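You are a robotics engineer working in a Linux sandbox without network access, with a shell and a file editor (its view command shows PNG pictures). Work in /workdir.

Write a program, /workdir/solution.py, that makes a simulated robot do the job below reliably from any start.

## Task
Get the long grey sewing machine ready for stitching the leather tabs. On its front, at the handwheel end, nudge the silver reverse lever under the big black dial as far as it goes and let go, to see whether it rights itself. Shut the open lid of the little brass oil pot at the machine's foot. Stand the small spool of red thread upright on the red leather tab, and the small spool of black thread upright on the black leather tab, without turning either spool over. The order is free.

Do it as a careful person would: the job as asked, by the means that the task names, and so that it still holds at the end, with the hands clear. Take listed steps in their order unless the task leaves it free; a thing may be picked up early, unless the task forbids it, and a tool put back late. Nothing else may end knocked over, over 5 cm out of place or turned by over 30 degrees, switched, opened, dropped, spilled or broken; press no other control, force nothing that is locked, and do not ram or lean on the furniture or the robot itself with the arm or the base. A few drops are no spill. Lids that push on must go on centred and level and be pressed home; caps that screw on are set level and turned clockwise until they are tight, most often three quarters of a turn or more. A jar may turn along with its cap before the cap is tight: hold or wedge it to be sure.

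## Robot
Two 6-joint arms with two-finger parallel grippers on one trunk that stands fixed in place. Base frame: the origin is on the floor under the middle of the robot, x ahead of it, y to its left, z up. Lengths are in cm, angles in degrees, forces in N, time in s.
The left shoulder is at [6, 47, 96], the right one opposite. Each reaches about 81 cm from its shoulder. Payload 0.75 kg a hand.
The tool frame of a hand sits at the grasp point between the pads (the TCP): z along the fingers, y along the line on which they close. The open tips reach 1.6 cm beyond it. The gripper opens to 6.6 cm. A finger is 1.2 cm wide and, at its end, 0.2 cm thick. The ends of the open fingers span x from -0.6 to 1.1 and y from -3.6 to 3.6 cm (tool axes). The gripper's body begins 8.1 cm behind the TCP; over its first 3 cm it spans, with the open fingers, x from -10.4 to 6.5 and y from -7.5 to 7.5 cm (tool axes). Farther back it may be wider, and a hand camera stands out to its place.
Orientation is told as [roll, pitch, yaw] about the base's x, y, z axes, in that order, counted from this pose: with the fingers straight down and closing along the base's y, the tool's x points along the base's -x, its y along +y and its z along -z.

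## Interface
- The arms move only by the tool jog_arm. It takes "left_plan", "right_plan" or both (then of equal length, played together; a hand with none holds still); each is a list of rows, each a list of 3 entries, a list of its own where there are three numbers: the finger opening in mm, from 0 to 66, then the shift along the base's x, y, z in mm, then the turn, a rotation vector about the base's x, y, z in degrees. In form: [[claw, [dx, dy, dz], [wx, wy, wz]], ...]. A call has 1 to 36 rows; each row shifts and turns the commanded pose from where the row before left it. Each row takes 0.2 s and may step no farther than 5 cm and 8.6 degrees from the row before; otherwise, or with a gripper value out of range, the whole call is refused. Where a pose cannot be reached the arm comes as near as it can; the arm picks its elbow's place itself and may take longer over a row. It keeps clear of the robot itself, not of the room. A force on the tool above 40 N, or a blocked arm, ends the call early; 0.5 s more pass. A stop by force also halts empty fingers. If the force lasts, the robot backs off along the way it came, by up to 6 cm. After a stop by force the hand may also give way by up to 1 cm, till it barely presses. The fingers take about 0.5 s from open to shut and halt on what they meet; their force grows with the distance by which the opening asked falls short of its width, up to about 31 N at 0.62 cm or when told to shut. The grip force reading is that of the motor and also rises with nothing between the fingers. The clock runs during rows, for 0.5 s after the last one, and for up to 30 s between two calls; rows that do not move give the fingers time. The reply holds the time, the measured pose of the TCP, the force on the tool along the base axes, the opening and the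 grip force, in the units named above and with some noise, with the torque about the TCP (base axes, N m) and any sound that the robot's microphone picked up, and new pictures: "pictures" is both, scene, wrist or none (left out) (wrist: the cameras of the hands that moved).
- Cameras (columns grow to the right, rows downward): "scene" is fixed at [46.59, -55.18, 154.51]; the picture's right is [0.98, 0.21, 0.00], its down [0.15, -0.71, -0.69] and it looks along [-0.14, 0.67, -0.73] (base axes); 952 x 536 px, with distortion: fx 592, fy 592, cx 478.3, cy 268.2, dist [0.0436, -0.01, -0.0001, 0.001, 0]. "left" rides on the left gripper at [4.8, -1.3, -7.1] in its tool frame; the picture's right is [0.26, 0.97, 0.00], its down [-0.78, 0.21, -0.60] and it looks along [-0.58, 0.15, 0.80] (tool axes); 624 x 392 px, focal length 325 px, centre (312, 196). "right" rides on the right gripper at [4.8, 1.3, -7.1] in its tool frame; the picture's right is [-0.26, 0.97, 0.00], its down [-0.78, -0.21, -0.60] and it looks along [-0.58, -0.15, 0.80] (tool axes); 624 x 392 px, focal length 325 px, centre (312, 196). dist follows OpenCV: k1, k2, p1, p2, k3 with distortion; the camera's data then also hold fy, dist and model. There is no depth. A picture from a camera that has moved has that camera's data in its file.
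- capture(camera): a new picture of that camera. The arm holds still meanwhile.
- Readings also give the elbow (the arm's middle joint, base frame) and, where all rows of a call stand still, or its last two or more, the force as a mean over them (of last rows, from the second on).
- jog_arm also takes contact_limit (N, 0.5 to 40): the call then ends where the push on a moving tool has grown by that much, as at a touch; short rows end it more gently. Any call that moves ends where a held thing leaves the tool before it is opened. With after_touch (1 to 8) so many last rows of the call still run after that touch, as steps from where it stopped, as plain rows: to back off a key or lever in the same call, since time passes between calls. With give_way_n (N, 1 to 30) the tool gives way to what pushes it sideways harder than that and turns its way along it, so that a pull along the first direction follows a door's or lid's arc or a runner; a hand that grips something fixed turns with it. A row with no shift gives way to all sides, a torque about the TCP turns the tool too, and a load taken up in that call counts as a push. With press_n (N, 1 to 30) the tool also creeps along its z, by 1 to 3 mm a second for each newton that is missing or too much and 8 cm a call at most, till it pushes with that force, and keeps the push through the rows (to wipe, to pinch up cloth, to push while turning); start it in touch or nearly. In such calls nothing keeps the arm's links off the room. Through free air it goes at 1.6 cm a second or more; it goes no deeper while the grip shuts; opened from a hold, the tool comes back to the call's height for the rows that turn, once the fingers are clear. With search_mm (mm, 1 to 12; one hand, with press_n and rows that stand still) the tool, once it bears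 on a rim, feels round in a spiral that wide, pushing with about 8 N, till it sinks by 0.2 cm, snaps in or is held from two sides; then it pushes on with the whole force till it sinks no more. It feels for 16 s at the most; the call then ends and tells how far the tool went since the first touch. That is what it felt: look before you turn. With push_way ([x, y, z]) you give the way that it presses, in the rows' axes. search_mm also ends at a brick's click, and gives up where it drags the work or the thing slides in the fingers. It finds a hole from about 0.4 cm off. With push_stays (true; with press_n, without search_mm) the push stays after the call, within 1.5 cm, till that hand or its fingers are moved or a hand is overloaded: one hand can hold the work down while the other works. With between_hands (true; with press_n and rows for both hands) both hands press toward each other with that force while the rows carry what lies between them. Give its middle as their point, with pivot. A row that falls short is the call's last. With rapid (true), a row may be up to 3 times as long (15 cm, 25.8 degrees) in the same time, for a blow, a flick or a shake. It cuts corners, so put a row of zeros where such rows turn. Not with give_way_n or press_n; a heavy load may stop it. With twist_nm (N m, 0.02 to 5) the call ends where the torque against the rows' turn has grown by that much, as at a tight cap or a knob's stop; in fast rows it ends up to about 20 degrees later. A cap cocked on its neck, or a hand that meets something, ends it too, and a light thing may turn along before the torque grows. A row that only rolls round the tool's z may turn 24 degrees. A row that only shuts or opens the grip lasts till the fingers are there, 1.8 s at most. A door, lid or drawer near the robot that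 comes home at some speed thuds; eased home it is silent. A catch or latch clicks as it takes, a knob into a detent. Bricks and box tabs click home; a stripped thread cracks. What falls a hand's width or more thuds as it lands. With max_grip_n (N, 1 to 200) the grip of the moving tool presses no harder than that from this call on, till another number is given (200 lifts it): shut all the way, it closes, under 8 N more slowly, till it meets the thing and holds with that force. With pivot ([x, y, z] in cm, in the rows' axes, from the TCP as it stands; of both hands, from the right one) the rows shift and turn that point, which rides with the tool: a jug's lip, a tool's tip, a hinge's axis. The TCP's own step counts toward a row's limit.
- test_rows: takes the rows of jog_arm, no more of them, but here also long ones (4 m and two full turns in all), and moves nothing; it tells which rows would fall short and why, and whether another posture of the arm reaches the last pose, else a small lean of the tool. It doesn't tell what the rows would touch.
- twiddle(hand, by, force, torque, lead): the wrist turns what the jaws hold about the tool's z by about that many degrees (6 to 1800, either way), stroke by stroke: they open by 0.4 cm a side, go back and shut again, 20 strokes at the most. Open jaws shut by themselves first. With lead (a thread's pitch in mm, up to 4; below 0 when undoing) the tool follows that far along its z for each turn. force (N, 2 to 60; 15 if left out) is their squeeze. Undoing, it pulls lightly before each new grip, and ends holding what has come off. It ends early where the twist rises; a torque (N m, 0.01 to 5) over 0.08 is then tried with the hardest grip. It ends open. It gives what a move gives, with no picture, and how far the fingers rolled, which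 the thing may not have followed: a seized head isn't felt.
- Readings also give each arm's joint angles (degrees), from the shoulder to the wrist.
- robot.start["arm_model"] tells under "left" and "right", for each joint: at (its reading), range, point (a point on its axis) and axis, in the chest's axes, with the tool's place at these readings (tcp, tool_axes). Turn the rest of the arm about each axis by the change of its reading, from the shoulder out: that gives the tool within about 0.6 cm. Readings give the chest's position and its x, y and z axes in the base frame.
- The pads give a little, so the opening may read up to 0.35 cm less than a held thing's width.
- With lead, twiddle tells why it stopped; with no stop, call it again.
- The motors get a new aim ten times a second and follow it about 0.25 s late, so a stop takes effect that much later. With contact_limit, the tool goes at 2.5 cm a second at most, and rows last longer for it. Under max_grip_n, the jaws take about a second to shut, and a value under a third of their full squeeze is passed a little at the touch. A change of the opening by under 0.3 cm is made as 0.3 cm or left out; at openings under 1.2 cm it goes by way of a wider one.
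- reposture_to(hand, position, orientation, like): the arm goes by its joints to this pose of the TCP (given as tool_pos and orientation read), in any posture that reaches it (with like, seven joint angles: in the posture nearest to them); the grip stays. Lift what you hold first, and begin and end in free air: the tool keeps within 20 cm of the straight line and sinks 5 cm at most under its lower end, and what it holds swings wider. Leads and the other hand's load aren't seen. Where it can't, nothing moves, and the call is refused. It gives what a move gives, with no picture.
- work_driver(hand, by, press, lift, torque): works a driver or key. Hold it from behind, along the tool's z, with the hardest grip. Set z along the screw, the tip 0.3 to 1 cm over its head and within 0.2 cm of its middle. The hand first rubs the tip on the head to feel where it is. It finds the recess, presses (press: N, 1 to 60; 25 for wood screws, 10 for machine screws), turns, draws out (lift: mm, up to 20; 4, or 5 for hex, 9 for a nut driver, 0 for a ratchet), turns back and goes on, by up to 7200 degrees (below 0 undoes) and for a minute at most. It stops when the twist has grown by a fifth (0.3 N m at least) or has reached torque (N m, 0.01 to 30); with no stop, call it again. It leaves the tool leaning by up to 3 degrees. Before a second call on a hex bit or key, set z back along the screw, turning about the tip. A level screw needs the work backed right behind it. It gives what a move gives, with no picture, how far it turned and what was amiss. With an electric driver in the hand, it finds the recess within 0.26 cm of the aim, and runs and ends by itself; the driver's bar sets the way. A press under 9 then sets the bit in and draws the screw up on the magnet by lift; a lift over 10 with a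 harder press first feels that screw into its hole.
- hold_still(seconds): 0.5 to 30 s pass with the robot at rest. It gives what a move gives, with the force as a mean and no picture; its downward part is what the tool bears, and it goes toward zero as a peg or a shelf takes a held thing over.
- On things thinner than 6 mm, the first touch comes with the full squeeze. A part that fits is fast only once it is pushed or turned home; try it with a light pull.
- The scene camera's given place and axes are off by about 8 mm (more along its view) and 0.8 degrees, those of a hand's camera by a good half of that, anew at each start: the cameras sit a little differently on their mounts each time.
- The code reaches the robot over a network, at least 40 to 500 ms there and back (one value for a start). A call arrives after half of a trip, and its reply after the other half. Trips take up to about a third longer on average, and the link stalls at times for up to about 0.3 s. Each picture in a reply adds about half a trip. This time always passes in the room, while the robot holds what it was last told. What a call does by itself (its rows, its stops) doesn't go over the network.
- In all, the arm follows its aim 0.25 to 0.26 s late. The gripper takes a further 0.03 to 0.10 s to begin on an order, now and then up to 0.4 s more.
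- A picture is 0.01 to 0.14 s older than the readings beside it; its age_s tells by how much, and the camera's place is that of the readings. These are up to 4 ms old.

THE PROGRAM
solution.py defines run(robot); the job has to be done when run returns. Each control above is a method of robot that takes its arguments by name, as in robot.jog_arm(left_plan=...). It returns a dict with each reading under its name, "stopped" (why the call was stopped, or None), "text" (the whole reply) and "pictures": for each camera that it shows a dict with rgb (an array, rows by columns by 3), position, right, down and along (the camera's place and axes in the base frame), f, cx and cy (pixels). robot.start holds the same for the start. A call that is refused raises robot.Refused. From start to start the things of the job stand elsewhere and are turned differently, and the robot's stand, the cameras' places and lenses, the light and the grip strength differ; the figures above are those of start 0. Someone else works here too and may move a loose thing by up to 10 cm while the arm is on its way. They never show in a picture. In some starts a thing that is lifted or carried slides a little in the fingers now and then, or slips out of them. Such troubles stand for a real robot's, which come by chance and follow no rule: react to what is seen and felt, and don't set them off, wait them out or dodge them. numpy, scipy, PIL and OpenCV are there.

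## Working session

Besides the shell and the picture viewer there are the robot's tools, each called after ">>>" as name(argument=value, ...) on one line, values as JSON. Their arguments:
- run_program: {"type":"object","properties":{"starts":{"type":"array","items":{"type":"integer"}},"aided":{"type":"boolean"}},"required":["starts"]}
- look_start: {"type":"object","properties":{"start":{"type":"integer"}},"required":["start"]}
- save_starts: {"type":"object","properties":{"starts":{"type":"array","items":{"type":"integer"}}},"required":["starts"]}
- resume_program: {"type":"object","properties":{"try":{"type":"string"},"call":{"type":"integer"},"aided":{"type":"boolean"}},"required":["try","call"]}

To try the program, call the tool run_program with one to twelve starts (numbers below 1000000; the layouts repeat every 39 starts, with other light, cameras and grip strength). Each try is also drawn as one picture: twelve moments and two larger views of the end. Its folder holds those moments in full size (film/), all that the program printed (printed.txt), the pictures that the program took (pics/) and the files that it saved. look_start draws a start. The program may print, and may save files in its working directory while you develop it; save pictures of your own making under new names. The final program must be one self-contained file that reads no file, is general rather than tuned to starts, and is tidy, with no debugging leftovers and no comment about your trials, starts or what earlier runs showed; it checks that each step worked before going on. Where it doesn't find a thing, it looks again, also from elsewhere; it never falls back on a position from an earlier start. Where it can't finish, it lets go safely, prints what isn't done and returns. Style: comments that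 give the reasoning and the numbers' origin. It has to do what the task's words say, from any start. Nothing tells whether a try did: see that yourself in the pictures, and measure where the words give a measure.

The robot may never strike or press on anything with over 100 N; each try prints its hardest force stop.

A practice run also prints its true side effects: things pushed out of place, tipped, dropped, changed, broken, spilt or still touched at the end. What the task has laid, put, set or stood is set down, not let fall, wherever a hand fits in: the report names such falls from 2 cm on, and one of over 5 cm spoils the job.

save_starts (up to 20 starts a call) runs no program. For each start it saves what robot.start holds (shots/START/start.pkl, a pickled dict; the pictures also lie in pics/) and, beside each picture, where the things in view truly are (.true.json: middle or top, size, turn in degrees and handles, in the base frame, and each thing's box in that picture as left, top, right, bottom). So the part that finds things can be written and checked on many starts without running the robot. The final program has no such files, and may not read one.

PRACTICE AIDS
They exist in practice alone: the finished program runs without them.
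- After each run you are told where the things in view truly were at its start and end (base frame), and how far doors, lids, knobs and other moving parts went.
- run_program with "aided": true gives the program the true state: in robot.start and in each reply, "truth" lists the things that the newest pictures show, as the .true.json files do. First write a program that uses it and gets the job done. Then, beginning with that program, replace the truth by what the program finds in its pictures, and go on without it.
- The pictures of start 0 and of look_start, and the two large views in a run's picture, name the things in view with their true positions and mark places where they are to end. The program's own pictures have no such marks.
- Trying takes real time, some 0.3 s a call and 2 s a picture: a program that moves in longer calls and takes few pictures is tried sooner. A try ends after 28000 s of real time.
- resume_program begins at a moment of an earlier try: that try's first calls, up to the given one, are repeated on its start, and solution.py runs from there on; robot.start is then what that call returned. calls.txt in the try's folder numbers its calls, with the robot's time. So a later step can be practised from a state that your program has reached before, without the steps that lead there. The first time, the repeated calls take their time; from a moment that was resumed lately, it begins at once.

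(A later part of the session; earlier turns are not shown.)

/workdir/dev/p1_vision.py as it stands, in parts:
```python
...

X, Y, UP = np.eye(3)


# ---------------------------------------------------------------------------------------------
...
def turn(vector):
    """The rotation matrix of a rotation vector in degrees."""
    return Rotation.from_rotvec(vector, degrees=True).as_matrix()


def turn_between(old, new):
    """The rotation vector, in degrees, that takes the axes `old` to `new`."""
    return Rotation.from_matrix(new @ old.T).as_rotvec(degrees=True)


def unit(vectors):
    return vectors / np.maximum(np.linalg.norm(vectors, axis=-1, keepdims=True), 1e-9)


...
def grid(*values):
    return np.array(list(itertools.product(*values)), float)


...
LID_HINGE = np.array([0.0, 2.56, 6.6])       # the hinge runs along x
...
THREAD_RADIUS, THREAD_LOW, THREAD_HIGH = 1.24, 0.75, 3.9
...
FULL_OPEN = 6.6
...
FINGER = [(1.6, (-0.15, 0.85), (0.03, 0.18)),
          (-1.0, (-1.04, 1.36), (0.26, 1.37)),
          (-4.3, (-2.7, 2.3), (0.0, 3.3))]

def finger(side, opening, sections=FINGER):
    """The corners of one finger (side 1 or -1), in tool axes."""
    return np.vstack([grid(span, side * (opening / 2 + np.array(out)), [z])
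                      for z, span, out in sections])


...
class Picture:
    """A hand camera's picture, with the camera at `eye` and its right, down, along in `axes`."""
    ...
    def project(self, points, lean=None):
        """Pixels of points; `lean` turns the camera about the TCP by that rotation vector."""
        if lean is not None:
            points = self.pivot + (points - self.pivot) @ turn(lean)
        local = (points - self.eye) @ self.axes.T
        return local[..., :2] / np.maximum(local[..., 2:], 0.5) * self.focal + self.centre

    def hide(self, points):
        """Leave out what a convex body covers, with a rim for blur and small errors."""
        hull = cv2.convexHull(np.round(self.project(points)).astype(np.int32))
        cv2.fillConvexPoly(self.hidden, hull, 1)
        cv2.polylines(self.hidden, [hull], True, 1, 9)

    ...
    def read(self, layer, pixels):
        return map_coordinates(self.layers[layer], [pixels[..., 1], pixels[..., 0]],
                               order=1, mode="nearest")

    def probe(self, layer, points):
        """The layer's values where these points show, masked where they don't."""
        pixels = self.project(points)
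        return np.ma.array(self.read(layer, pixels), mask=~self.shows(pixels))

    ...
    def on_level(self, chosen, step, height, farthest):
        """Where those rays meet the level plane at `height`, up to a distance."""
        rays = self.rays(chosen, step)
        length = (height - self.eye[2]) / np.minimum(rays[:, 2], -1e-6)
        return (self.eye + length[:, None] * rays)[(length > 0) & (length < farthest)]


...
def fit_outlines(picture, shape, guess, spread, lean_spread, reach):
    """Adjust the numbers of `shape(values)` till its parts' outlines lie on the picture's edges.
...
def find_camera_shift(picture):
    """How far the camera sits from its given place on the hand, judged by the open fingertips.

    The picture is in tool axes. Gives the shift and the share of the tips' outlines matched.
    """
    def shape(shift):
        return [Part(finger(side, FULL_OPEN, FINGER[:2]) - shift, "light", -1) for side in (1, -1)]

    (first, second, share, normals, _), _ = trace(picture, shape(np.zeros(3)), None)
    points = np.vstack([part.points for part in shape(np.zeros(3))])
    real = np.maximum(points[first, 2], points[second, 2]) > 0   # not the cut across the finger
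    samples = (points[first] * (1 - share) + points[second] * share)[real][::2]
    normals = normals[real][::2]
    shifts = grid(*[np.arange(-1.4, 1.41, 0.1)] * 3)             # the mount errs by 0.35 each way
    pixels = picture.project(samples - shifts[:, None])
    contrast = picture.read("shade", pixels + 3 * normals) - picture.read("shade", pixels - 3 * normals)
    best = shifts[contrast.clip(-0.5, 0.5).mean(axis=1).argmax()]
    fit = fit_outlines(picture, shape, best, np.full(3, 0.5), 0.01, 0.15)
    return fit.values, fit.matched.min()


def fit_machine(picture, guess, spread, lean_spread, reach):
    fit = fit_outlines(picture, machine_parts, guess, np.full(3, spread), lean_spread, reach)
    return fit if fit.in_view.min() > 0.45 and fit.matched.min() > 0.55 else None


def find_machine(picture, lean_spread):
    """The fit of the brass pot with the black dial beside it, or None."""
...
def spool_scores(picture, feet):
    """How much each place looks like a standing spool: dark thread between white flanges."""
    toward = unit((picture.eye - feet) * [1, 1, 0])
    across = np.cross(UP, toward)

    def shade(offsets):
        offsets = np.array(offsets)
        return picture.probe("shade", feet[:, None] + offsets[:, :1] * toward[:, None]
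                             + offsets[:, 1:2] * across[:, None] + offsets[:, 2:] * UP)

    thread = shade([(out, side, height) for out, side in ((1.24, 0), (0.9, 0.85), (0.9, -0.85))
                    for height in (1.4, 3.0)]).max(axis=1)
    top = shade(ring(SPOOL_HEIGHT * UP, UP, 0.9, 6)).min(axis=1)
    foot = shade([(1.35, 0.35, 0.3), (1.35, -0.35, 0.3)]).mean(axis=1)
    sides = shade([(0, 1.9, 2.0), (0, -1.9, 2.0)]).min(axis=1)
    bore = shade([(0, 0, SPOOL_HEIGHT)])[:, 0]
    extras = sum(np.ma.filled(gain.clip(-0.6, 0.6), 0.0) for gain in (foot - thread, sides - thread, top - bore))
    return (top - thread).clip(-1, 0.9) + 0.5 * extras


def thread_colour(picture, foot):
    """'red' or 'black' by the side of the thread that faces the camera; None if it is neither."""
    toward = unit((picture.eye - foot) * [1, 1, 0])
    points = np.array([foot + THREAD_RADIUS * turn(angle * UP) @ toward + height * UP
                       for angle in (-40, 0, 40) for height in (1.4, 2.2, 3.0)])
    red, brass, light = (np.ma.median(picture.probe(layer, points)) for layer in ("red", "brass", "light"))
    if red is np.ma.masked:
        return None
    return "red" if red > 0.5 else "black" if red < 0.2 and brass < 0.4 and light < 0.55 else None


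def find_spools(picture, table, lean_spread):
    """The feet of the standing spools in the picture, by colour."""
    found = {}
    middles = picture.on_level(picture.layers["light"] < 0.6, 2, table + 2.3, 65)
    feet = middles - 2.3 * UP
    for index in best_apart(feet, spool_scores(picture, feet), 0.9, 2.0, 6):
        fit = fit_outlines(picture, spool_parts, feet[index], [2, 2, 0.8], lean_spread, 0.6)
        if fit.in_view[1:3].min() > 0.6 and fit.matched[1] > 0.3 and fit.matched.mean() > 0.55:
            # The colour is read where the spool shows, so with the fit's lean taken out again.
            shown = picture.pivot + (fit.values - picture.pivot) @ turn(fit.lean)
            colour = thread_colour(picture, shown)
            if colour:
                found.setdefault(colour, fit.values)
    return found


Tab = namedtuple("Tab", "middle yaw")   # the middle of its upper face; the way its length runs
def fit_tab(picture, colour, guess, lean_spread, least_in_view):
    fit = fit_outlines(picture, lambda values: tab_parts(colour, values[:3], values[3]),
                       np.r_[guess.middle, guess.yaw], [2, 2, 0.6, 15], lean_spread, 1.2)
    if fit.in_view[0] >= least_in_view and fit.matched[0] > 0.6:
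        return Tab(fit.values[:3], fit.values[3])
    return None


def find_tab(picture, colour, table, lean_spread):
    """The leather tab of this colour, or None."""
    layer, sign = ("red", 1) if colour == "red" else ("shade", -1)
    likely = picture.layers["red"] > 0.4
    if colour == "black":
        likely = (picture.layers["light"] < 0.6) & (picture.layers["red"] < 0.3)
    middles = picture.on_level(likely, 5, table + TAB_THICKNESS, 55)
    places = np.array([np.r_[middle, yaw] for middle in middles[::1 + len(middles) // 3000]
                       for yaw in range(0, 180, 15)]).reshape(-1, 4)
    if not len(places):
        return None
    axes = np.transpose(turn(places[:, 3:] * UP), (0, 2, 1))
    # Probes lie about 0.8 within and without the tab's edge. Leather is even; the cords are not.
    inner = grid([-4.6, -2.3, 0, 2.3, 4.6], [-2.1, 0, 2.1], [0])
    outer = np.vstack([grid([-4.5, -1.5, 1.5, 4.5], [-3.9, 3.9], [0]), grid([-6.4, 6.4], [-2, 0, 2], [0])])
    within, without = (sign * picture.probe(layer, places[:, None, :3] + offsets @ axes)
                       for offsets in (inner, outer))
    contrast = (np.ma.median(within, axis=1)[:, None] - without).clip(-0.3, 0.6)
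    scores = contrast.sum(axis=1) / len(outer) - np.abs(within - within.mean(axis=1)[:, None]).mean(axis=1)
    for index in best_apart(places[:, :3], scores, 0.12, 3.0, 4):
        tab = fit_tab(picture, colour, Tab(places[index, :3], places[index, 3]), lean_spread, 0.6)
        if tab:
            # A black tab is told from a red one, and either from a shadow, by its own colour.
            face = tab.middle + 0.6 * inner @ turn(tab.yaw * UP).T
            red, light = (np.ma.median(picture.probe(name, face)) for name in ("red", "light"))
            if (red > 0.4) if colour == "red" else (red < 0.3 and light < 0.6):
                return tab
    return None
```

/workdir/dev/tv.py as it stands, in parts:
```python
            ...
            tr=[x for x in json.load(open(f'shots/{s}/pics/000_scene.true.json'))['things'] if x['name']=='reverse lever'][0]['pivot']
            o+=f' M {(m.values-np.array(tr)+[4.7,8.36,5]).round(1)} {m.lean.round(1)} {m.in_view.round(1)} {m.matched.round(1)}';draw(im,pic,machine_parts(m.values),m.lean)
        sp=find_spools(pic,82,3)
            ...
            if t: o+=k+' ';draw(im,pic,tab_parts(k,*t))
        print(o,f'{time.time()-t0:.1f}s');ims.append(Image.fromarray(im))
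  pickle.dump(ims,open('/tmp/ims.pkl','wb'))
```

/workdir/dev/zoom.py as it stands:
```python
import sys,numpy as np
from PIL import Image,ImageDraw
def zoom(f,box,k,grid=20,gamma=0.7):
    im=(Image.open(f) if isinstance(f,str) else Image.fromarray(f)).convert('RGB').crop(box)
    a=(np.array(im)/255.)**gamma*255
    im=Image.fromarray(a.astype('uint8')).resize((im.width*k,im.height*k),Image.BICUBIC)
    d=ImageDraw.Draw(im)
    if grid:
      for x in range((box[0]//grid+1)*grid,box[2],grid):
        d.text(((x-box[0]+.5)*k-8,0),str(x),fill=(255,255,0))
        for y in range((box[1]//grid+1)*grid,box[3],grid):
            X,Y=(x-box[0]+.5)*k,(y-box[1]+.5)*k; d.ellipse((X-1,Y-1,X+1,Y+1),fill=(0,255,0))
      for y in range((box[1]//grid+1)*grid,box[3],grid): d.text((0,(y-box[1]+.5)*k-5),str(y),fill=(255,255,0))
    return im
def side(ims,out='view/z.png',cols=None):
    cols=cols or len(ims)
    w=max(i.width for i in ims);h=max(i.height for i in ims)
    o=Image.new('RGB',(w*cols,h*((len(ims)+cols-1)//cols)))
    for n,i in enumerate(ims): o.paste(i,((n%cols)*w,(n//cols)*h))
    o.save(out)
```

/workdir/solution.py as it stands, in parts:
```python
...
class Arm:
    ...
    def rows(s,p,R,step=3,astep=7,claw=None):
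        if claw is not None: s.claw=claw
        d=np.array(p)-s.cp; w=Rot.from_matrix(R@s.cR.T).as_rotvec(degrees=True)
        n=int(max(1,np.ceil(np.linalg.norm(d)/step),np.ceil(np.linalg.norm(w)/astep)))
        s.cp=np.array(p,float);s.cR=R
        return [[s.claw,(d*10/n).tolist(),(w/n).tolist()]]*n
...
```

View /workdir/view/z.png

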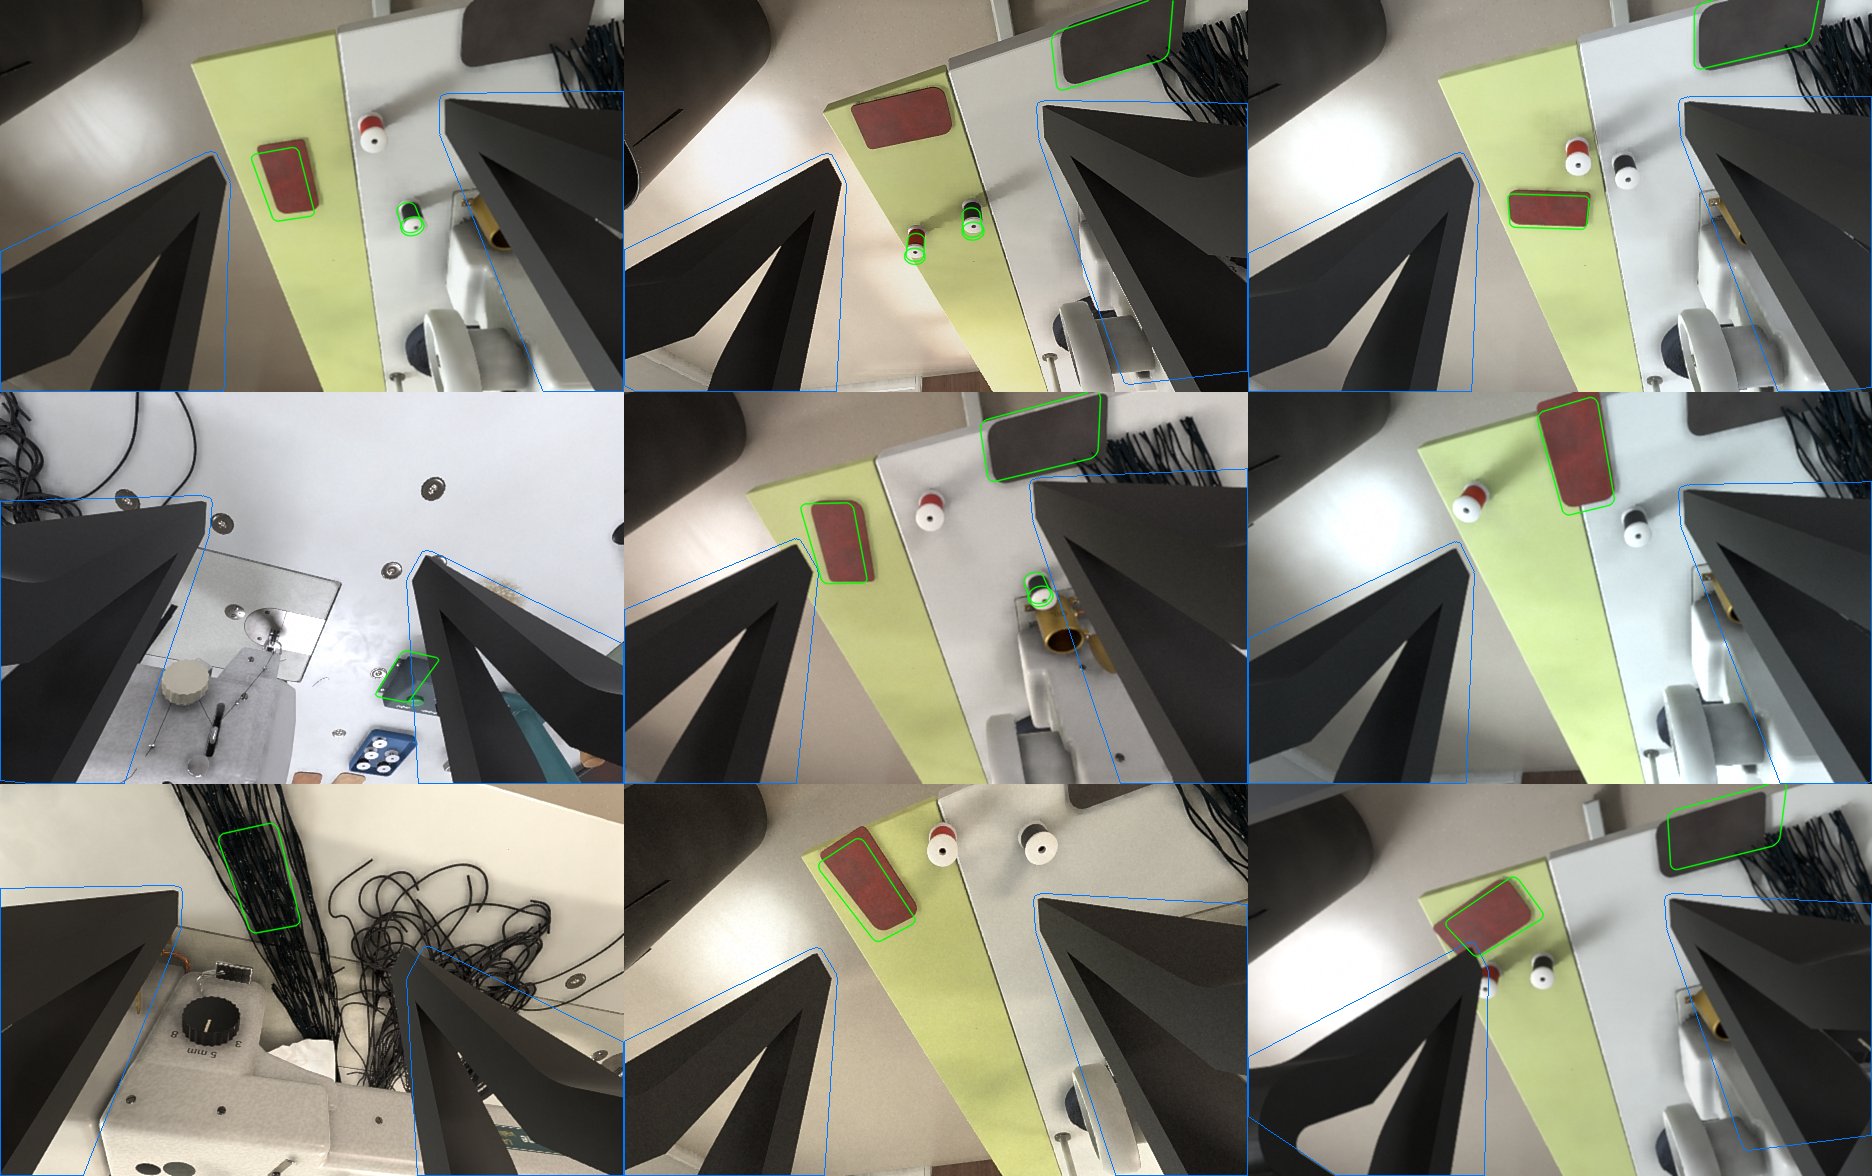

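```bash
cd /workdir; python3 - <<'E'
s=open('dev/p1_vision.py').read()
s=s.replace("""    best = shifts[contrast.clip(-0.5, 0.5).mean(axis=1).argmax()]
""","""    best = shifts[contrast.clip(-0.5, 0.5).mean(axis=1).argmax()]
    for side in (1, -1):
        picture.hide(finger(side, FULL_OPEN, FINGER[1:]) - best)
""")
s=s.replace("(-4.3, (-2.7, 2.3), (0.0, 3.3))]","(-5.0, (-2.7, 2.3), (0.2, 3.5))]")
s=s.replace("for height in (1.4, 3.0)]).max(axis=1)","for height in (1.5, 2.5)]).max(axis=1)").replace("for height in (1.4, 2.2, 3.0)])","for height in (1.5, 2.0, 2.5)])")
s=s.replace("""    middles = picture.on_level(picture.layers["light"] < 0.6, 2, table + 2.3, 65)
    feet = middles - 2.3 * UP
""","""    # Any dark pixel may be the thread's near side, half way up.
    sides = picture.on_level(picture.layers["light"] < 0.6, 2, table + 2.0, 65)
    feet = sides - 2.0 * UP - THREAD_RADIUS * unit((picture.eye - sides) * [1, 1, 0])
""")
s=s.replace("""            # A black tab is told from a red one, and either from a shadow, by its own colour.
            face = tab.middle + 0.6 * inner @ turn(tab.yaw * UP).T
            red, light = (np.ma.median(picture.probe(name, face)) for name in ("red", "light"))
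            if (red > 0.4) if colour == "red" else (red < 0.3 and light < 0.6):
                return tab
    return None
""","""            return tab
    return None
""").replace("""        tab = fit_tab(picture, colour, Tab(places[index, :3], places[index, 3]), lean_spread, 0.6)
""","""        tab = fit_tab(picture, colour, Tab(places[index, :3], places[index, 3]), lean_spread, 0.7)
""")
s=s.replace("""    if fit.in_view[0] >= least_in_view and fit.matched[0] > 0.6:
        return Tab(fit.values[:3], fit.values[3])
    return None
""","""    if fit.in_view[0] < least_in_view or fit.matched[0] < 0.6:
        return None
    # Its face must have the colour and be even, which tells it from the bundle of black cords.
    tab = Tab(fit.values[:3], fit.values[3])
    face = tab.middle + grid(np.linspace(-4.6, 4.6, 24), np.linspace(-2.2, 2.2, 12), [0]) @ turn(tab.yaw * UP).T
    red, shade = (picture.probe(layer, face, fit.lean).compressed() for layer in ("red", "shade"))
    if len(red) < 20:
        return None
    grain = np.median(np.abs(np.diff(shade)))
    DEBUG.append((colour, np.median(red), np.median(shade), grain, fit.matched[0], fit.in_view[0]))
    coloured = np.median(red) > 0.4 if colour == "red" else -0.1 < np.median(red) < 0.3 and np.median(shade) < -0.4
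    return tab if coloured and grain < 0.05 else None
""")
s=s.replace("""    def probe(self, layer, points):""","""    def probe(self, layer, points, lean=None):""").replace("""        pixels = self.project(points)
        return np.ma""","""        pixels = self.project(points, lean)
        return np.ma""")
s=s.replace("""def thread_colour(picture, foot):""","""def thread_colour(picture, foot, lean):""").replace("""np.ma.median(picture.probe(layer, points)) for""","""np.ma.median(picture.probe(layer, points, lean)) for""")
s=s.replace("""            # The colour is read where the spool shows, so with the fit's lean taken out again.
            shown = picture.pivot + (fit.values - picture.pivot) @ turn(fit.lean)
            colour = thread_colour(picture, shown)
""","""            colour = thread_colour(picture, fit.values, fit.lean)
            DEBUG.append((colour, fit.matched, fit.in_view, spool_scores(picture, feet[index:index + 1])))
""")
s=s.replace("X, Y, UP = np.eye(3)\n","X, Y, UP = np.eye(3)\nDEBUG = []\n")
open('dev/p1_vision.py','w').write(s)
s=open('dev/tv.py').read()
s=s.replace("""        print(o,f'{time.time()-t0:.1f}s');""","""        print(o,' | '.join((d_[0] or '-')[0]+str(np.round(d_[1:],2) if len(d_)>4 else np.r_[d_[1],d_[3]].round(1)) for d_ in DEBUG));DEBUG.clear();""")
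s=s.replace("o+=f' M {(m.values-np.array(tr)+[4.7,8.36,5]).round(1)} {m.lean.round(1)} {m.in_view.round(1)} {m.matched.round(1)}'","o+=' M'")
open('dev/tv.py','w').write(s)
E
python3 dev/tv.py | tr -s ' '
```

```text
0 l [ 0.67 -0.49 -0.48] 0.94 spools 0: tabs 0: 
0 r [-0.11 -0.53 0.32] 0.97 spools 2:red,black tabs 2:red r[1. 0.8 1. 0.8 1.7] | b[1. 0.7 1. 0.5 1.6] | r[ 0.56 -1. 0.01 0.98 1. ]
1 l [ 0.47 0.39 -0.07] 1.00 spools 0: tabs 0: 
1 r [ 0. -0.59 0.59] 0.82 spools 1: tabs 2:red r[ 0.53 -0.86 0.01 0.98 1. ]
2 l [ 0.22 -0.31 -0.19] 0.62 M spools 0: tabs 2:black b[ 0.05 -0.99 0.01 0.86 1. ]
2 r [ 0.17 0.02 -0.18] 1.00 spools 2:red,black tabs 2:red black r[1. 0.6 1. 0.3 1.8] | b[1. 0.8 1. 0.3 1.7] | r[ 0.46 -1.03 0.01 0.92 1. ] | b[ 0.05 -1.22 0.02 0.79 0.83]
3 l [-0.45 -0.74 0.52] 0.59 spools 2:black tabs 2: b[1. 1. 1. 0.6 1.8] | b[-0.06 -1.82 0.32 0.64 1. ] | b[-0.04 -1.86 0.33 0.61 1. ]
3 r [ 0.04 -0.44 0.06] 1.00 spools 2:red,black tabs 2:red r[1. 1. 1. 0.9 1.8] | b[1. 1. 1. 0.8 1.8] | r[ 0.54 -1.04 0.01 0.98 1. ]
4 l [ 0.07 0.05 -1.23] 0.52 spools 1: tabs 2: b[-0.04 -1.9 0.33 0.67 1. ]
4 r [ 0.39 -0.09 0.02] 1.00 spools 2:red,black tabs 2:red r[1. 1. 1. 0.9 1.8] | b[1. 0.8 1. 0.5 1.8] | r[ 0.55 -1.07 0.02 0.91 1. ]
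5 l [0.09 0.03 0.36] 0.94 spools 0: tabs 0: 
5 r [-0.38 -0.04 -0.14] 1.00 spools 1:red tabs 2:red r[1. 0.3 1. 0.2 1.8] | r[ 0.58 -0.93 0.02 0.92 1. ]
6 l [ 0.16 -0.13 0.03] 0.94 spools 0: tabs 0: 
6 r [-0.57 0.39 0.62] 0.56 spools 2:red,black tabs 2:red black r[1. 1. 1. 0.8 1.8] | b[1. 1. 1. 0.7 1.8] | r[ 0.44 -0.87 0.01 0.94 1. ] | b[ 0.06 -1.08 0.02 0.84 1. ]
7 l [ 0.02 0.13 -0.32] 0.12 spools 1: tabs 1: b[-0.07 -1.81 0.31 0.64 1. ]
7 r [-0.1 0.38 0.1 ] 0.97 spools 2:red,black tabs 2:red r[1. 0.8 1. 0.6 1.8] | b[1. 1. 1. 0.8 1.6] | r[ 0.47 -0.94 0.01 0.92 1. ]
8 l [-0.22 0.02 -0.31] 0.61 M spools 0: tabs 1: 
8 r [ 0.17 -0.03 0.03] 0.91 spools 2:black,red tabs 2:red black b[1. 0.7 1. 0.4 1.7] | r[1. 0.7 1. 0.2 1.6] | r[ 0.43 -0.88 0.01 0.97 1. ] | b[ 0.06 -1.2 0.01 0.8 0.77]
9 l [-0.06 0.58 -0.06] 0.91 spools 0: tabs 0: 
9 r [ 0.26 0.85 -0.44] 0.94 spools 2:black tabs 2:red b[1. 1. 1. 0.7 1.8] | r[ 0.6 -1.12 0.03 0.92 1. ]
10 l [-0.14 -0.38 0.01] 0.97 spools 0: tabs 0: 
10 r [-0.4 -0.34 0.09] 0.83 spools 2:black,red tabs 2:red black b[1. 1. 1. 0.7 1.8] | r[1. 0.7 1. 0.5 1.8] | r[ 0.51 -0.98 0.01 0.96 0.81] | b[ 0.09 -1.2 0.02 0.77 0.73]
11 l [ 0.58 -0.15 -0.08] 0.91 spools 0: tabs 0: b[ 0.01 -1.4 0.11 0.75 1. ]
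11 r [-0.09 -0.11 -0.5 ] 1.00 spools 2:black,red tabs 2:red b[1. 0.8 1. 0.3 1.8] | r[1. 0.7 1. 0.4 1.8] | r[ 0.52 -1.1 0.01 0.92 1. ]
12 l [ 0.39 -0.42 0.46] 0.84 spools 0: tabs 0: b[ 0. -1.19 0.12 0.7 1. ]
12 r [ 0.14 -0.44 -0.39] 0.76 spools 2:black,red tabs 2:red b[1. 0.8 1. 0.7 1.6] | r[1. 0.7 1. 0.4 1.5] | r[ 0.46 -0.86 0.01 0.95 0.92]
13 l [ 0.1 0.06 -0.07] 0.60 M spools 0: tabs 2:black r[ 0.37 -0.77 0.01 0.96 0.72] | b[ 0.05 -1.05 0.02 0.86 1. ]
13 r [-0.09 -0.33 0.24] 0.97 spools 2:red,black tabs 2:red r[1. 0.8 1. 0.5 1.8] | b[1. 0.7 1. 0.7 1.6] | r[ 0.54 -1.09 0.01 0.95 0.89]
14 l [ 0.06 -0.32 1.04] 0.42 spools 1: tabs 2: b[-0.07 -2.02 0.24 0.64 1. ]
14 r [0.05 0.15 0.07] 1.00 spools 1:red tabs 2:red black r[1. 0.8 1. 0.4 1.8] | r[ 0.57 -1.24 0.02 0.97 1. ] | b[ 0.06 -1.34 0.03 0.8 0.7 ]
15 l [-0.46 0.33 -0.02] 0.78 M spools 1: tabs 2:black b[ 0.06 -1.03 0.01 0.84 1. ]
15 r [ 1.21 0.11 -0.58] 1.00 spools 2:black,red tabs 2:red black b[1. 1. 1. 0.5 1.8] | r[1. 0.8 1. 0.4 1.8] | r[ 0.52 -1.17 0.02 0.95 1. ] | b[ 0.06 -1.33 0.03 0.82 0.86]
16 l [-0.54 -0.21 0.62] 1.00 spools 0: tabs 0: 
16 r [-0.45 0.15 0.7 ] 0.97 spools 2:red,black tabs 2:red r[1. 0.8 1. 0.6 1.8] | b[0.9 0.8 1. 0.8 1.6] | r[ 0.46 -1.03 0.02 0.94 1. ]
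17 l [-0.1 0.02 0.84] 0.56 M spools 0: tabs 1: b[-0.06 -2.32 0.22 0.62 1. ]
17 r [-0.39 -0.01 0.08] 1.00 spools 2:black,red tabs 2:red b[1. 0.7 1. 0.4 1.8] | r[1. 0.8 1. 0.5 1.7] | r[ 0.47 -0.9 0.02 0.97 1. ]
18 l [ 0.11 -0.15 0.66] 0.32 spools 0: tabs 1: 
18 r [-0.01 -0.09 0.51] 0.92 spools 2:black tabs 2:red black b[1. 0.9 1. 0.5 1.7] | -[1. 0.8 1. 0.4 1.5] | r[ 0.46 -0.87 0.01 0.97 1. ] | b[ 0.06 -1.12 0.02 0.75 0.75]
19 l [-0.23 0.37 1.09] 0.37 spools 0: tabs 0: b[-0.07 -1.96 0.25 0.64 1. ]
19 r [0.21 0.27 0.26] 1.00 spools 2:black,red tabs 2:red b[1. 1. 1. 0.9 1.8] | r[1. 1. 1. 0.9 1.8] | r[ 0.51 -0.94 0.02 0.94 1. ]
20 l [-0.94 0.17 -0.02] 0.94 spools 0: tabs 0: 
20 r [-0.32 -0.16 0.02] 0.85 spools 2:red,black tabs 2:red r[1. 0.7 1. 0.6 1.8] | b[1. 1. 1. 0.7 1.8] | r[ 0.54 -1.19 0.02 0.95 0.88]
21 l [ 0.18 -0.03 1.24] 0.53 spools 0: tabs 1: b[-0.08 -1.87 0.22 0.61 1. ]
21 r [ 0.9 -0.19 -1.03] 0.97 spools 2:black tabs 2:red black b[1. 1. 1. 0.5 1.8] | r[ 0.46 -0.95 0.01 0.96 0.88] | b[ 0.06 -1.2 0.01 0.88 1. ]
22 l [ 0.38 -0.08 -0.97] 0.65 spools 0: tabs 2: b[-0.03 -2.22 0.24 0.64 1. ] | b[-0.05 -2.12 0.26 0.67 1. ] | b[-0.06 -2.02 0.33 0.62 1. ]
22 r [ 0.08 -0.82 -0.03] 0.94 spools 1:red tabs 2:red black r[1. 0.9 1. 0.6 1.8] | r[ 0.55 -1.14 0.02 0.97 1. ] | b[ 0.08 -1.24 0.02 0.8 0.77]
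23 l [-0.58 -0.02 1.12] 0.41 M spools 0: tabs 2:black b[ 0.05 -1. 0.03 0.74 0.72]
23 r [-0.13 -0.08 -0.87] 0.91 spools 2:red tabs 2:red r[1. 0.9 1. 0.4 1.8] | r[ 0.64 -1.17 0.02 0.92 1. ]
24 l [-0.1 -0.12 -0.65] 0.94 spools 0: tabs 0: 
24 r [-0.22 -0.24 1. ] 0.32 spools 1:black tabs 2:red black b[1. 0.6 1. 0.3 1.6] | r[ 0.57 -1.24 0.02 0.92 1. ] | b[ 0.06 -1.35 0.02 0.83 1. ]
25 l [ 0.14 -0.03 -0.19] 0.50 spools 0: tabs 2: b[-0.05 -1.88 0.32 0.61 1. ]
25 r [ 0.35 -0.08 0.19] 1.00 spools 2:red,black tabs 2:red black r[1. 0.7 1. 0.2 1.7] | b[1. 0.7 1. 0.6 1.6] | r[ 0.58 -1.12 0.02 0.97 1. ] | b[ 0.04 -1.04 0.02 0.83 0.94]
```

```bash
cd /workdir; python3 - <<'E'
s=open('dev/p1_vision.py').read()
s=s.replace('''"red" if red > 0.5 else "black" if red < 0.2 and''','''"red" if red > 0.3 else "black" if red < 0.15 and''')
s=s.replace('''np.median(red) > 0.4 if colour == "red" else -0.1 < np.median(red) < 0.3 and''','''np.median(red) > 0.25 if colour == "red" else -0.1 < np.median(red) < 0.2 and''')
s=s.replace('''likely = picture.layers["red"] > 0.4''','''likely = picture.layers["red"] > 0.25''').replace('''& (picture.layers["red"] < 0.3)''','''& (picture.layers["red"] < 0.2)''')
open('dev/p1_vision.py','w').write(s)
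E
cat > dev/p2_hand.py <<'E'


# ---------------------------------------------------------------------------------------------
# The hands
# ---------------------------------------------------------------------------------------------

FINGERS_DOWN = np.diag([-1.0, 1.0, -1.0])
TIPS = np.array([0.35, 0.0, 1.6])   # the middle of the shut fingertips, in tool axes


class Trouble(Exception):
    """A step cannot go on; the text says why."""


def pointing(yaw, tilt):
    """Tool axes with the fingers tilted from straight down toward `yaw`, closing level."""
    return turn(yaw * UP) @ turn(-tilt * Y) @ FINGERS_DOWN


class Hand:
    """One arm with its camera. Axes given to it and taken from it are the hand's true ones."""

    def __init__(self, robot, side):
        self.robot, self.side = robot, side
        self.lean = np.eye(3)           # from the axes that the motors tell to the true ones
        self.lean_spread = 3.0          # how well that is known: 2 to 6 degrees to begin with
        self.camera_shift, self.camera_match = np.zeros(3), 0.0
        self.palest = None
        self.opening = FULL_OPEN
        self.note(robot.start)
        self.aim, self.aim_axes = self.tcp, self.told_axes
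        self.picture_in(robot.start)

    def note(self, reply):
        LOG.append((self.side, reply))
        self.reply = reply
        self.tcp = np.array(reply[self.side + "_tool_pos"], float)
        angles = reply[self.side + "_orientation"]
        self.told_axes = Rotation.from_euler("xyz", angles, degrees=True).as_matrix() @ FINGERS_DOWN
        self.width = reply[self.side + "_gripper_width"]
        self.force = np.array(reply[self.side + "_wrist_force"], float)

    @property
    def axes(self):
        return self.told_axes @ self.lean

    def picture_in(self, reply):
        data = reply["pictures"][self.side]
        eye = self.told_axes.T @ (data["position"] - self.tcp)
        view = np.array([data["right"], data["down"], data["along"]]) @ self.told_axes
        if self.camera_match < 0.85 and self.width > FULL_OPEN - 0.1:
            # The fingers stay dark while the ground behind them changes, so the palest value
            # that each pixel has had shows them best.
            self.palest = data["rgb"] if self.palest is None else np.maximum(self.palest, data["rgb"])
            shift, match = find_camera_shift(Picture(dict(data, rgb=self.palest), eye, view, np.zeros(3)))
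            if match > self.camera_match:
                self.camera_shift, self.camera_match = shift, match
            dbg(self.side, "camera", shift, match)
        picture = Picture(data, self.tcp + self.axes @ (eye + self.camera_shift), view @ self.axes.T, self.tcp)
        for side in (1, -1):
            picture.hide(self.tcp + finger(side, self.width) @ self.axes.T)
        PICS.append((self.side, reply, self.camera_shift, self.lean))
        return picture

    def look(self):
        self.note(self.robot.capture(camera=self.side))
        return self.picture_in(self.reply)

    def learn_lean(self, fit):
        self.lean = self.told_axes.T @ turn(fit.lean) @ self.axes
        self.lean_spread = 1.5

    def play(self, rows, **options):
        """Run rows, 36 to a call. Gives the reason if a call was cut short, else None."""
        for first in range(0, len(rows), 36):
            self.note(self.robot.jog_arm(**{self.side + "_plan": rows[first:first + 36]}, **options))
            dbg("  jog", self.side, "t", self.reply["time_s"], "tcp", self.tcp, "lag", self.aim - self.tcp, "F", self.force, "w", self.width, self.reply["stopped"] or "", self.reply.get("sound", ""), truth_line(self.reply))
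            if self.reply["stopped"]:
                self.aim, self.aim_axes = self.tcp, self.told_axes
                return self.reply["stopped"]
        return None

    def rows_to(self, position, axes=None, step=3.0):
        """Rows for a straight move of the commanded pose, `step` cm and 7 degrees at most each."""
        told = self.aim_axes if axes is None else axes @ self.lean.T
        shift, rotation = position - self.aim, turn_between(self.aim_axes, told)
        count = int(max(1, np.ceil(np.linalg.norm(shift) / step), np.ceil(np.linalg.norm(rotation) / 7)))
        self.aim, self.aim_axes = np.array(position, float), told
        return [[10 * self.opening, (10 * shift / count).tolist(), (rotation / count).tolist()]] * count

    def rest_rows(self, count):
        return [[10 * self.opening, [0, 0, 0], [0, 0, 0]]] * count

    def go(self, position, axes=None, step=3.0, within=None):
        """Move there. The soft joints stop short, so with `within` the miss is worked off."""
        stop = self.play(self.rows_to(position, axes, step) + self.rest_rows(1))
        for _ in range(5):
            miss = position - self.tcp
            if stop or within is None or np.linalg.norm(miss) < within:
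                break
            stop = self.play(self.rows_to(self.aim + miss.clip(-0.8, 0.8), step=0.4))
        if stop:
            raise Trouble(f"the {self.side} hand was stopped on its way ({stop})")

    def grip(self, opening, **options):
        self.opening = opening
        self.play(self.rest_rows(1), **options)
E
cat > dev/p0_debug.py <<'E'


import pickle
LOG, PICS = [], []
def dbg(*a):
    print(*[np.round(x, 2).tolist() if isinstance(x, (np.ndarray, float)) else x for x in a])
def truth_line(rep):
    return " ".join(f"{x['name'][:3]}={x['now']}" for x in rep.get("truth", []) if x["name"] in ("reverse lever", "oil reservoir lid"))
def dump():
    pickle.dump(([(s, {k: v for k, v in r.items() if k != "pictures"}) for s, r in LOG], PICS), open("log.pkl", "wb"))
E
cat > dev/e2.py <<'E'

def run(robot):
    L=Hand(robot,'left')
    tr=np.array([x for x in robot.start['truth'] if x['name']=='reverse lever'][0]['pivot'])-[4.7,8.36,5]
    try:
        L.go(np.array([28,34,111.]),pointing(-30,10));L.look()
        L.opening=0
        L.go(np.array([30,26,110.]),pointing(-25,38))
        f=find_machine(L.look(),3);L.learn_lean(f);o=f.values;dbg('M',o-tr,f.lean,f.in_view,f.matched)
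        L.opening=FULL_OPEN
        A=pointing(-15,45)
        for off in ([-12,12,15],[-9,10,13]):
            L.go(o+off,A)
            f=fit_machine(L.look(),o,1.5,2,1.2);L.learn_lean(f);o=f.values;dbg('M',o-tr,f.lean,f.in_view,f.matched)
        spot=np.array([-.9,11.86,5.45])
        L.go(o+spot+[-1,0,2.5]-A@TIPS,A,step=1.5,within=.1)
        pic=L.look();f=fit_outlines(pic,machine_parts,o,[.7]*3,.7,.8);dbg('M',f.values-tr,f.lean,f.in_view,f.matched);o=f.values
        L.grip(0)
        L.go(o+spot+[0,0,1]-A@TIPS,A,step=1,within=.1);L.look()
        for i in range(11):
            L.play(L.rows_to(L.aim-.5*UP,step=.25),pictures='wrist');dbg('tip',L.tcp+L.axes@TIPS-o)
            if i%3==1:L.picture_in(L.reply)
        L.go(o+spot+[-1,0,2.5]-A@TIPS,A,step=.7);L.look()
        L.go(o+[-4,6.2,11]-A@TIPS,A,step=1.5);L.look()
        L.go(o+[-.3,6.2,10.3]-A@TIPS,A,step=1,within=.15);L.look()
        for a in (115,100,85,70,55,40,25,10,0,-10,-20):
            r=4.0;t=np.radians(a)
            p=o+LID_HINGE+[-.3,-r*np.cos(t) if a>0 else -r,r*np.sin(t)]
            L.play(L.rows_to(p-A@TIPS,step=.4),pictures='wrist');dbg('tip',a,L.tcp+L.axes@TIPS-o)
            if a in(85,40,0):L.picture_in(L.reply)
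        print(L.reply['text'])
        L.go(L.tcp+[-3,0,4],step=1);L.opening=FULL_OPEN
        L.go(o+[-9,10,13],A);L.look()
    finally: dump()
E
cat dev/p1_vision.py dev/p0_debug.py dev/p2_hand.py dev/e2.py > solution.py
```

```text
(no output)
```

>>> run_program(starts=[0], aided=true)

```text
start 0: the program crashed; ended at 4 s after 2 calls; force stops 0; side effects: reverse lever was not taken as far as it goes; picture: runs/004_start0/film.png
truly, at the start (base frame, cm): reverse lever middle [52.8, 17.5, 87.1], turned to -0.0 degrees (shut 0.0, open 22.0); oil reservoir lid middle [53.3, 10.1, 91.2], turned to 110.0 degrees (shut 0.0, open 110.0); thread spool middle [39.4, -7.7, 84.1], turned 25.0 degrees; leather tab middle [45.4, -18.5, 82.1], turned -90.0 degrees; thread spool middle [52.3, -3.6, 84.1], turned 166.0 degrees; leather tab middle [32.0, 7.0, 82.3], turned -180.0 degrees; thread take-up lever middle [56.4, 77.1, 100.9], turned to 0.0 degrees (shut 0.0, open 45.0); thread tension knob middle [55.6, 73.6, 96.7], turned to 120.0 degrees (shut 0.0, open 240.0); loose elastic cord middle [44.6, 64.2, 82.2]; loose elastic cord middle [44.4, 59.6, 82.1]; handwheel middle [61.2, -1.2, 98.4], turned to 0.0 degrees (shut 0.0, open 360.0); presser foot middle [63.1, 81.6, 85.8], slid to 0.79 (shut 0.0, open 1.1); bobbin slide plate middle [60.4, 85.1, 82.1], slid to 0.0 (shut 0.0, open 5.0); stitch length dial middle [54.8, 17.5, 92.5], turned to 60.0 degrees (shut 0.0, open 120.0)
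truly, at the end (base frame, cm): reverse lever middle [52.8, 17.5, 87.1], turned to -0.0 degrees (shut 0.0, open 22.0); oil reservoir lid middle [53.3, 10.1, 91.2], turned to 110.0 degrees (shut 0.0, open 110.0); thread spool middle [39.4, -7.7, 84.1], turned 25.0 degrees; leather tab middle [45.4, -18.5, 82.1], turned -90.0 degrees; thread spool middle [52.3, -3.6, 84.1], turned 166.0 degrees; leather tab middle [32.0, 7.0, 82.3], turned -180.0 degrees; wound bobbin middle [62.2, 32.9, 105.0], turned 90.0 degrees; handwheel middle [61.2, -1.2, 98.4], turned to 0.0 degrees (shut 0.0, open 360.0); bobbin winder latch middle [63.7, 35.0, 105.0], turned to 0.0 degrees (shut 0.0, open 46.0); stitch length dial middle [54.8, 17.5, 92.5], turned to 60.0 degrees (shut 0.0, open 120.0); winder tension knob middle [64.6, 23.5, 107.7], turned to 90.0 degrees (shut 0.0, open 180.0); thin cord middle [53.2, 29.4, 82.7]; thin cord middle [53.4, 29.1, 82.7]; thin cord middle [53.2, 29.5, 82.4]; thin cord middle [53.3, 29.1, 82.4]; thin cord middle [53.5, 27.7, 82.6]
truly, parts that move: reverse lever turns from 0 (shut) to 22 (open) degrees: -0 at the start, -0 to -0 on the way, -0 at the end; oil reservoir lid turns from 0 (shut) to 110 (open) degrees: 110 at the start, 110 to 110 on the way, 110 at the end; thread take-up lever turns from 0 (shut) to 45 (open) degrees: 0 at the start, 0 to 0 on the way, 0 at the end; thread tension knob turns from 0 (shut) to 240 (open) degrees: 120 at the start, 120 to 120 on the way, 120 at the end; handwheel turns from 0 (shut) to 360 (open) degrees: 0 at the start, 0 to 0 on the way, 0 at the end; presser foot slides from 0 (shut) to 11 (open) mm: 7.9 at the start, 7.9 to 7.9 on the way, 7.9 at the end; bobbin slide plate slides from 0 (shut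) to 50 (open) mm: 0 at the start, 0 to 0 on the way, 0 at the end; stitch length dial turns from 0 (shut) to 120 (open) degrees: 60 at the start, 60 to 60 on the way, 60 at the end
left camera [0.67, -0.49, -0.48] 0.94
  jog left t 3.9 tcp [27.69, 34.12, 111.35] lag [0.31, -0.12, -0.35] F [-7.0, 6.1, -8.7] w 6.61   rev=-0.0 oil=110.0
Traceback (most recent call last):
  File "solution.py", line 542, in run
    L.go(np.array([28,34,111.]),pointing(-30,10));L.look()
                                                  ~~~~~~^^
  File "solution.py", line 495, in look
    self.note(self.robot.capture(camera=self.side))
    ~~~~~~~~~^^^^^^^^^^^^^^^^^^^^^^^^^^^^^^^^^^^^^^
  File "solution.py", line 466, in note
    self.tcp = np.array(reply[self.side + "_tool_pos"], float)
                        ~~~~~^^^^^^^^^^^^^^^^^^^^^^^^^
KeyError: 'left_tool_pos'
```

```bash
cd /workdir; python3 - <<'E'
s=open('dev/p2_hand.py').read()
s=s.replace("""        self.note(self.robot.capture(camera=self.side))
""","""        self.play(self.rest_rows(1), pictures="wrist")
""")
open('dev/p2_hand.py','w').write(s)
E
cat dev/p1_vision.py dev/p0_debug.py dev/p2_hand.py dev/e2.py > solution.py; grep -n "def look" -A3 solution.py
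```

```text
494:    def look(self):
495-        self.play(self.rest_rows(1), pictures="wrist")
496-        return self.picture_in(self.reply)
497-
```

>>> run_program(starts=[0], aided=true)

```text
start 0: the program ran to its end; ended at 81 s after 59 calls; force stops 0; side effects: none; picture: runs/005_start0/film.png
truly, at the start (base frame, cm): reverse lever middle [52.8, 17.5, 87.1], turned to -0.0 degrees (shut 0.0, open 22.0); oil reservoir lid middle [53.3, 10.1, 91.2], turned to 110.0 degrees (shut 0.0, open 110.0); thread spool middle [39.4, -7.7, 84.1], turned 25.0 degrees; leather tab middle [45.4, -18.5, 82.1], turned -90.0 degrees; thread spool middle [52.3, -3.6, 84.1], turned 166.0 degrees; leather tab middle [32.0, 7.0, 82.3], turned -180.0 degrees; thread take-up lever middle [56.4, 77.1, 100.9], turned to 0.0 degrees (shut 0.0, open 45.0); thread tension knob middle [55.6, 73.6, 96.7], turned to 120.0 degrees (shut 0.0, open 240.0); loose elastic cord middle [44.6, 64.2, 82.2]; loose elastic cord middle [44.4, 59.6, 82.1]; handwheel middle [61.2, -1.2, 98.4], turned to 0.0 degrees (shut 0.0, open 360.0); presser foot middle [63.1, 81.6, 85.8], slid to 0.79 (shut 0.0, open 1.1); bobbin slide plate middle [60.4, 85.1, 82.1], slid to 0.0 (shut 0.0, open 5.0); stitch length dial middle [54.8, 17.5, 92.5], turned to 60.0 degrees (shut 0.0, open 120.0)
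truly, at the end (base frame, cm): reverse lever middle [52.8, 17.5, 87.1], turned to -0.0 degrees (shut 0.0, open 22.0); oil reservoir lid middle [53.3, 6.5, 88.6], turned to -0.0 degrees (shut 0.0, open 110.0); thread spool middle [39.4, -7.7, 84.1], turned 25.0 degrees; leather tab middle [45.4, -18.5, 82.1], turned -90.0 degrees; thread spool middle [52.3, -3.6, 84.1], turned 166.0 degrees; leather tab middle [32.0, 7.0, 82.3], turned -180.0 degrees; stitch length dial middle [54.8, 17.5, 92.5], turned to 60.0 degrees (shut 0.0, open 120.0); thin cord middle [54.2, 23.7, 82.8]; thin cord middle [54.6, 22.8, 82.5]; thin cord middle [54.4, 22.9, 82.3]; thin cord middle [54.3, 23.8, 82.7]; thin cord middle [54.3, 23.6, 82.5]; thin cord middle [54.1, 24.2, 82.7]; thin cord middle [54.1, 24.8, 83.0]; thin cord middle [54.5, 23.4, 82.2]; thin cord middle [54.0, 24.6, 82.5]
truly, parts that move: reverse lever turns from 0 (shut) to 22 (open) degrees: -0 at the start, -0 to 22 on the way, -0 at the end; oil reservoir lid turns from 0 (shut) to 110 (open) degrees: 110 at the start, -0 to 110 on the way, -0 at the end; thread take-up lever turns from 0 (shut) to 45 (open) degrees: 0 at the start, 0 to 0 on the way, 0 at the end; thread tension knob turns from 0 (shut) to 240 (open) degrees: 120 at the start, 120 to 120 on the way, 120 at the end; handwheel turns from 0 (shut) to 360 (open) degrees: 0 at the start, 0 to 0 on the way, 0 at the end; presser foot slides from 0 (shut) to 11 (open) mm: 7.9 at the start, 7.9 to 7.9 on the way, 7.9 at the end; bobbin slide plate slides from 0 (shut) to 50 (open) mm: 0 at the start, 0 to 0 on the way, 0 at the end; stitch length dial turns from 0 (shut) to 120 (open) degrees: 60 at the start, 60 to 60 on the way, 60 at the end
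.8, 94.05] lag [0.22, -0.4, 0.21] F [-12.1, 14.3, -0.6] w 0.0   rev=-0.0 oil=97.4
tip 100 [-0.5, 3.69, 10.33]
  jog left t 64.4 tcp [51.84, 8.74, 94.09] lag [0.22, -0.38, 0.22] F [-11.9, 14.2, -0.4] w 0.0   rev=-0.0 oil=84.5
tip 85 [-0.5, 2.62, 10.37]
  jog left t 65.8 tcp [51.85, 7.7, 93.88] lag [0.21, -0.36, 0.2] F [-11.7, 15.2, -0.5] w 0.0   rev=-0.0 oil=69.7
tip 70 [-0.49, 1.59, 10.16]
  jog left t 67.3 tcp [51.81, 6.75, 93.34] lag [0.25, -0.34, 0.26] F [-11.6, 15.9, 0.4] w 0.0   rev=-0.0 oil=50.5
tip 55 [-0.54, 0.64, 9.61]
  jog left t 68.7 tcp [51.8, 5.92, 92.54] lag [0.26, -0.28, 0.36] F [-9.8, 14.8, -0.1] w 0.0   rev=-0.0 oil=30.5
tip 40 [-0.55, -0.19, 8.81]
  jog left t 70.2 tcp [51.83, 5.48, 91.61] lag [0.23, -0.4, 0.4] F [-10.5, 14.2, 1.7] w 0.0   rev=-0.0 oil=12.5
tip 25 [-0.52, -0.62, 7.88]
  jog left t 71.6 tcp [51.83, 5.16, 90.89] lag [0.23, -0.39, 0.13] F [-12.0, 15.0, 2.8] w 0.0   rev=-0.0 oil=-0.0
tip 10 [-0.52, -0.95, 7.17]
  jog left t 72.8 tcp [51.96, 4.94, 90.87] lag [0.1, -0.23, -0.55] F [-7.8, 10.4, 8.0] w 0.0   rev=-0.0 oil=-0.0
tip 0 [-0.37, -1.18, 7.16]
  jog left t 74.1 tcp [52.11, 4.76, 90.85] lag [-0.05, -0.05, -1.22] F [-2.9, 1.4, 11.3] w 0.0   rev=-0.0 oil=-0.0
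tip -10 [-0.21, -1.37, 7.15]
  jog left t 75.3 tcp [52.24, 4.62, 90.87] lag [-0.18, 0.09, -1.91] F [-1.7, -0.1, 15.6] w 0.0   rev=-0.0 oil=-0.0
tip -20 [-0.06, -1.53, 7.18]
time_s: 75.3
left_tool_pos: [52.24, 4.62, 90.87]
left_orientation: [3.9, -46.0, -18.7]
left_wrist_force: [-1.7, -0.1, 15.6]
left_torque: [0.21, 0.19, 0.25]
left_gripper_width: 0.0
left_finger_force: 24.1
left_joint angles: [50.5, 37.4, 0.0, 75.2, -46.0, 37.3, 63.5]
left_elbow: [20.61, 29.3, 116.2]
right_tool_pos: [27.22, -10.17, 109.92]
right_orientation: [-0.5, 0.1, 0.2]
right_wrist_force: [0.1, -0.1, -0.4]
right_torque: [-0.01, 0.03, 0.0]
right_gripper_width: 6.61
right_finger_force: 0.0
right_joint angles: [60.1, 14.7, 0.0, 63.0, -0.1, 102.8, 59.9]
right_elbow: [12.71, -35.41, 123.49]
left joints allow a turn about the tool's z of: [240.0, -110.0]
chest position: [-0.03, 0.0, 96.01]
chest axes: [[1.0, 0.0, 0.0003], [0.0, 1.0, -0.0001], [-0.0003, 0.0001, 1.0]]
  jog left t 77.7 tcp [49.17, 4.77, 92.35] lag [0.07, -0.15, 2.52] F [11.0, -12.2, -5.5] w 0.0   rev=-0.0 oil=-0.0
  jog left t 79.7 tcp [43.91, 15.83, 93.95] lag [0.3, 0.09, 1.4] F [9.2, -12.6, -2.9] w 6.59   rev=-0.0 oil=-0.0
  jog left t 80.6 tcp [43.91, 15.83, 93.96] lag [0.3, 0.09, 1.39] F [8.1, -12.3, -2.4] w 6.59   rev=-0.0 oil=-0.0
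```

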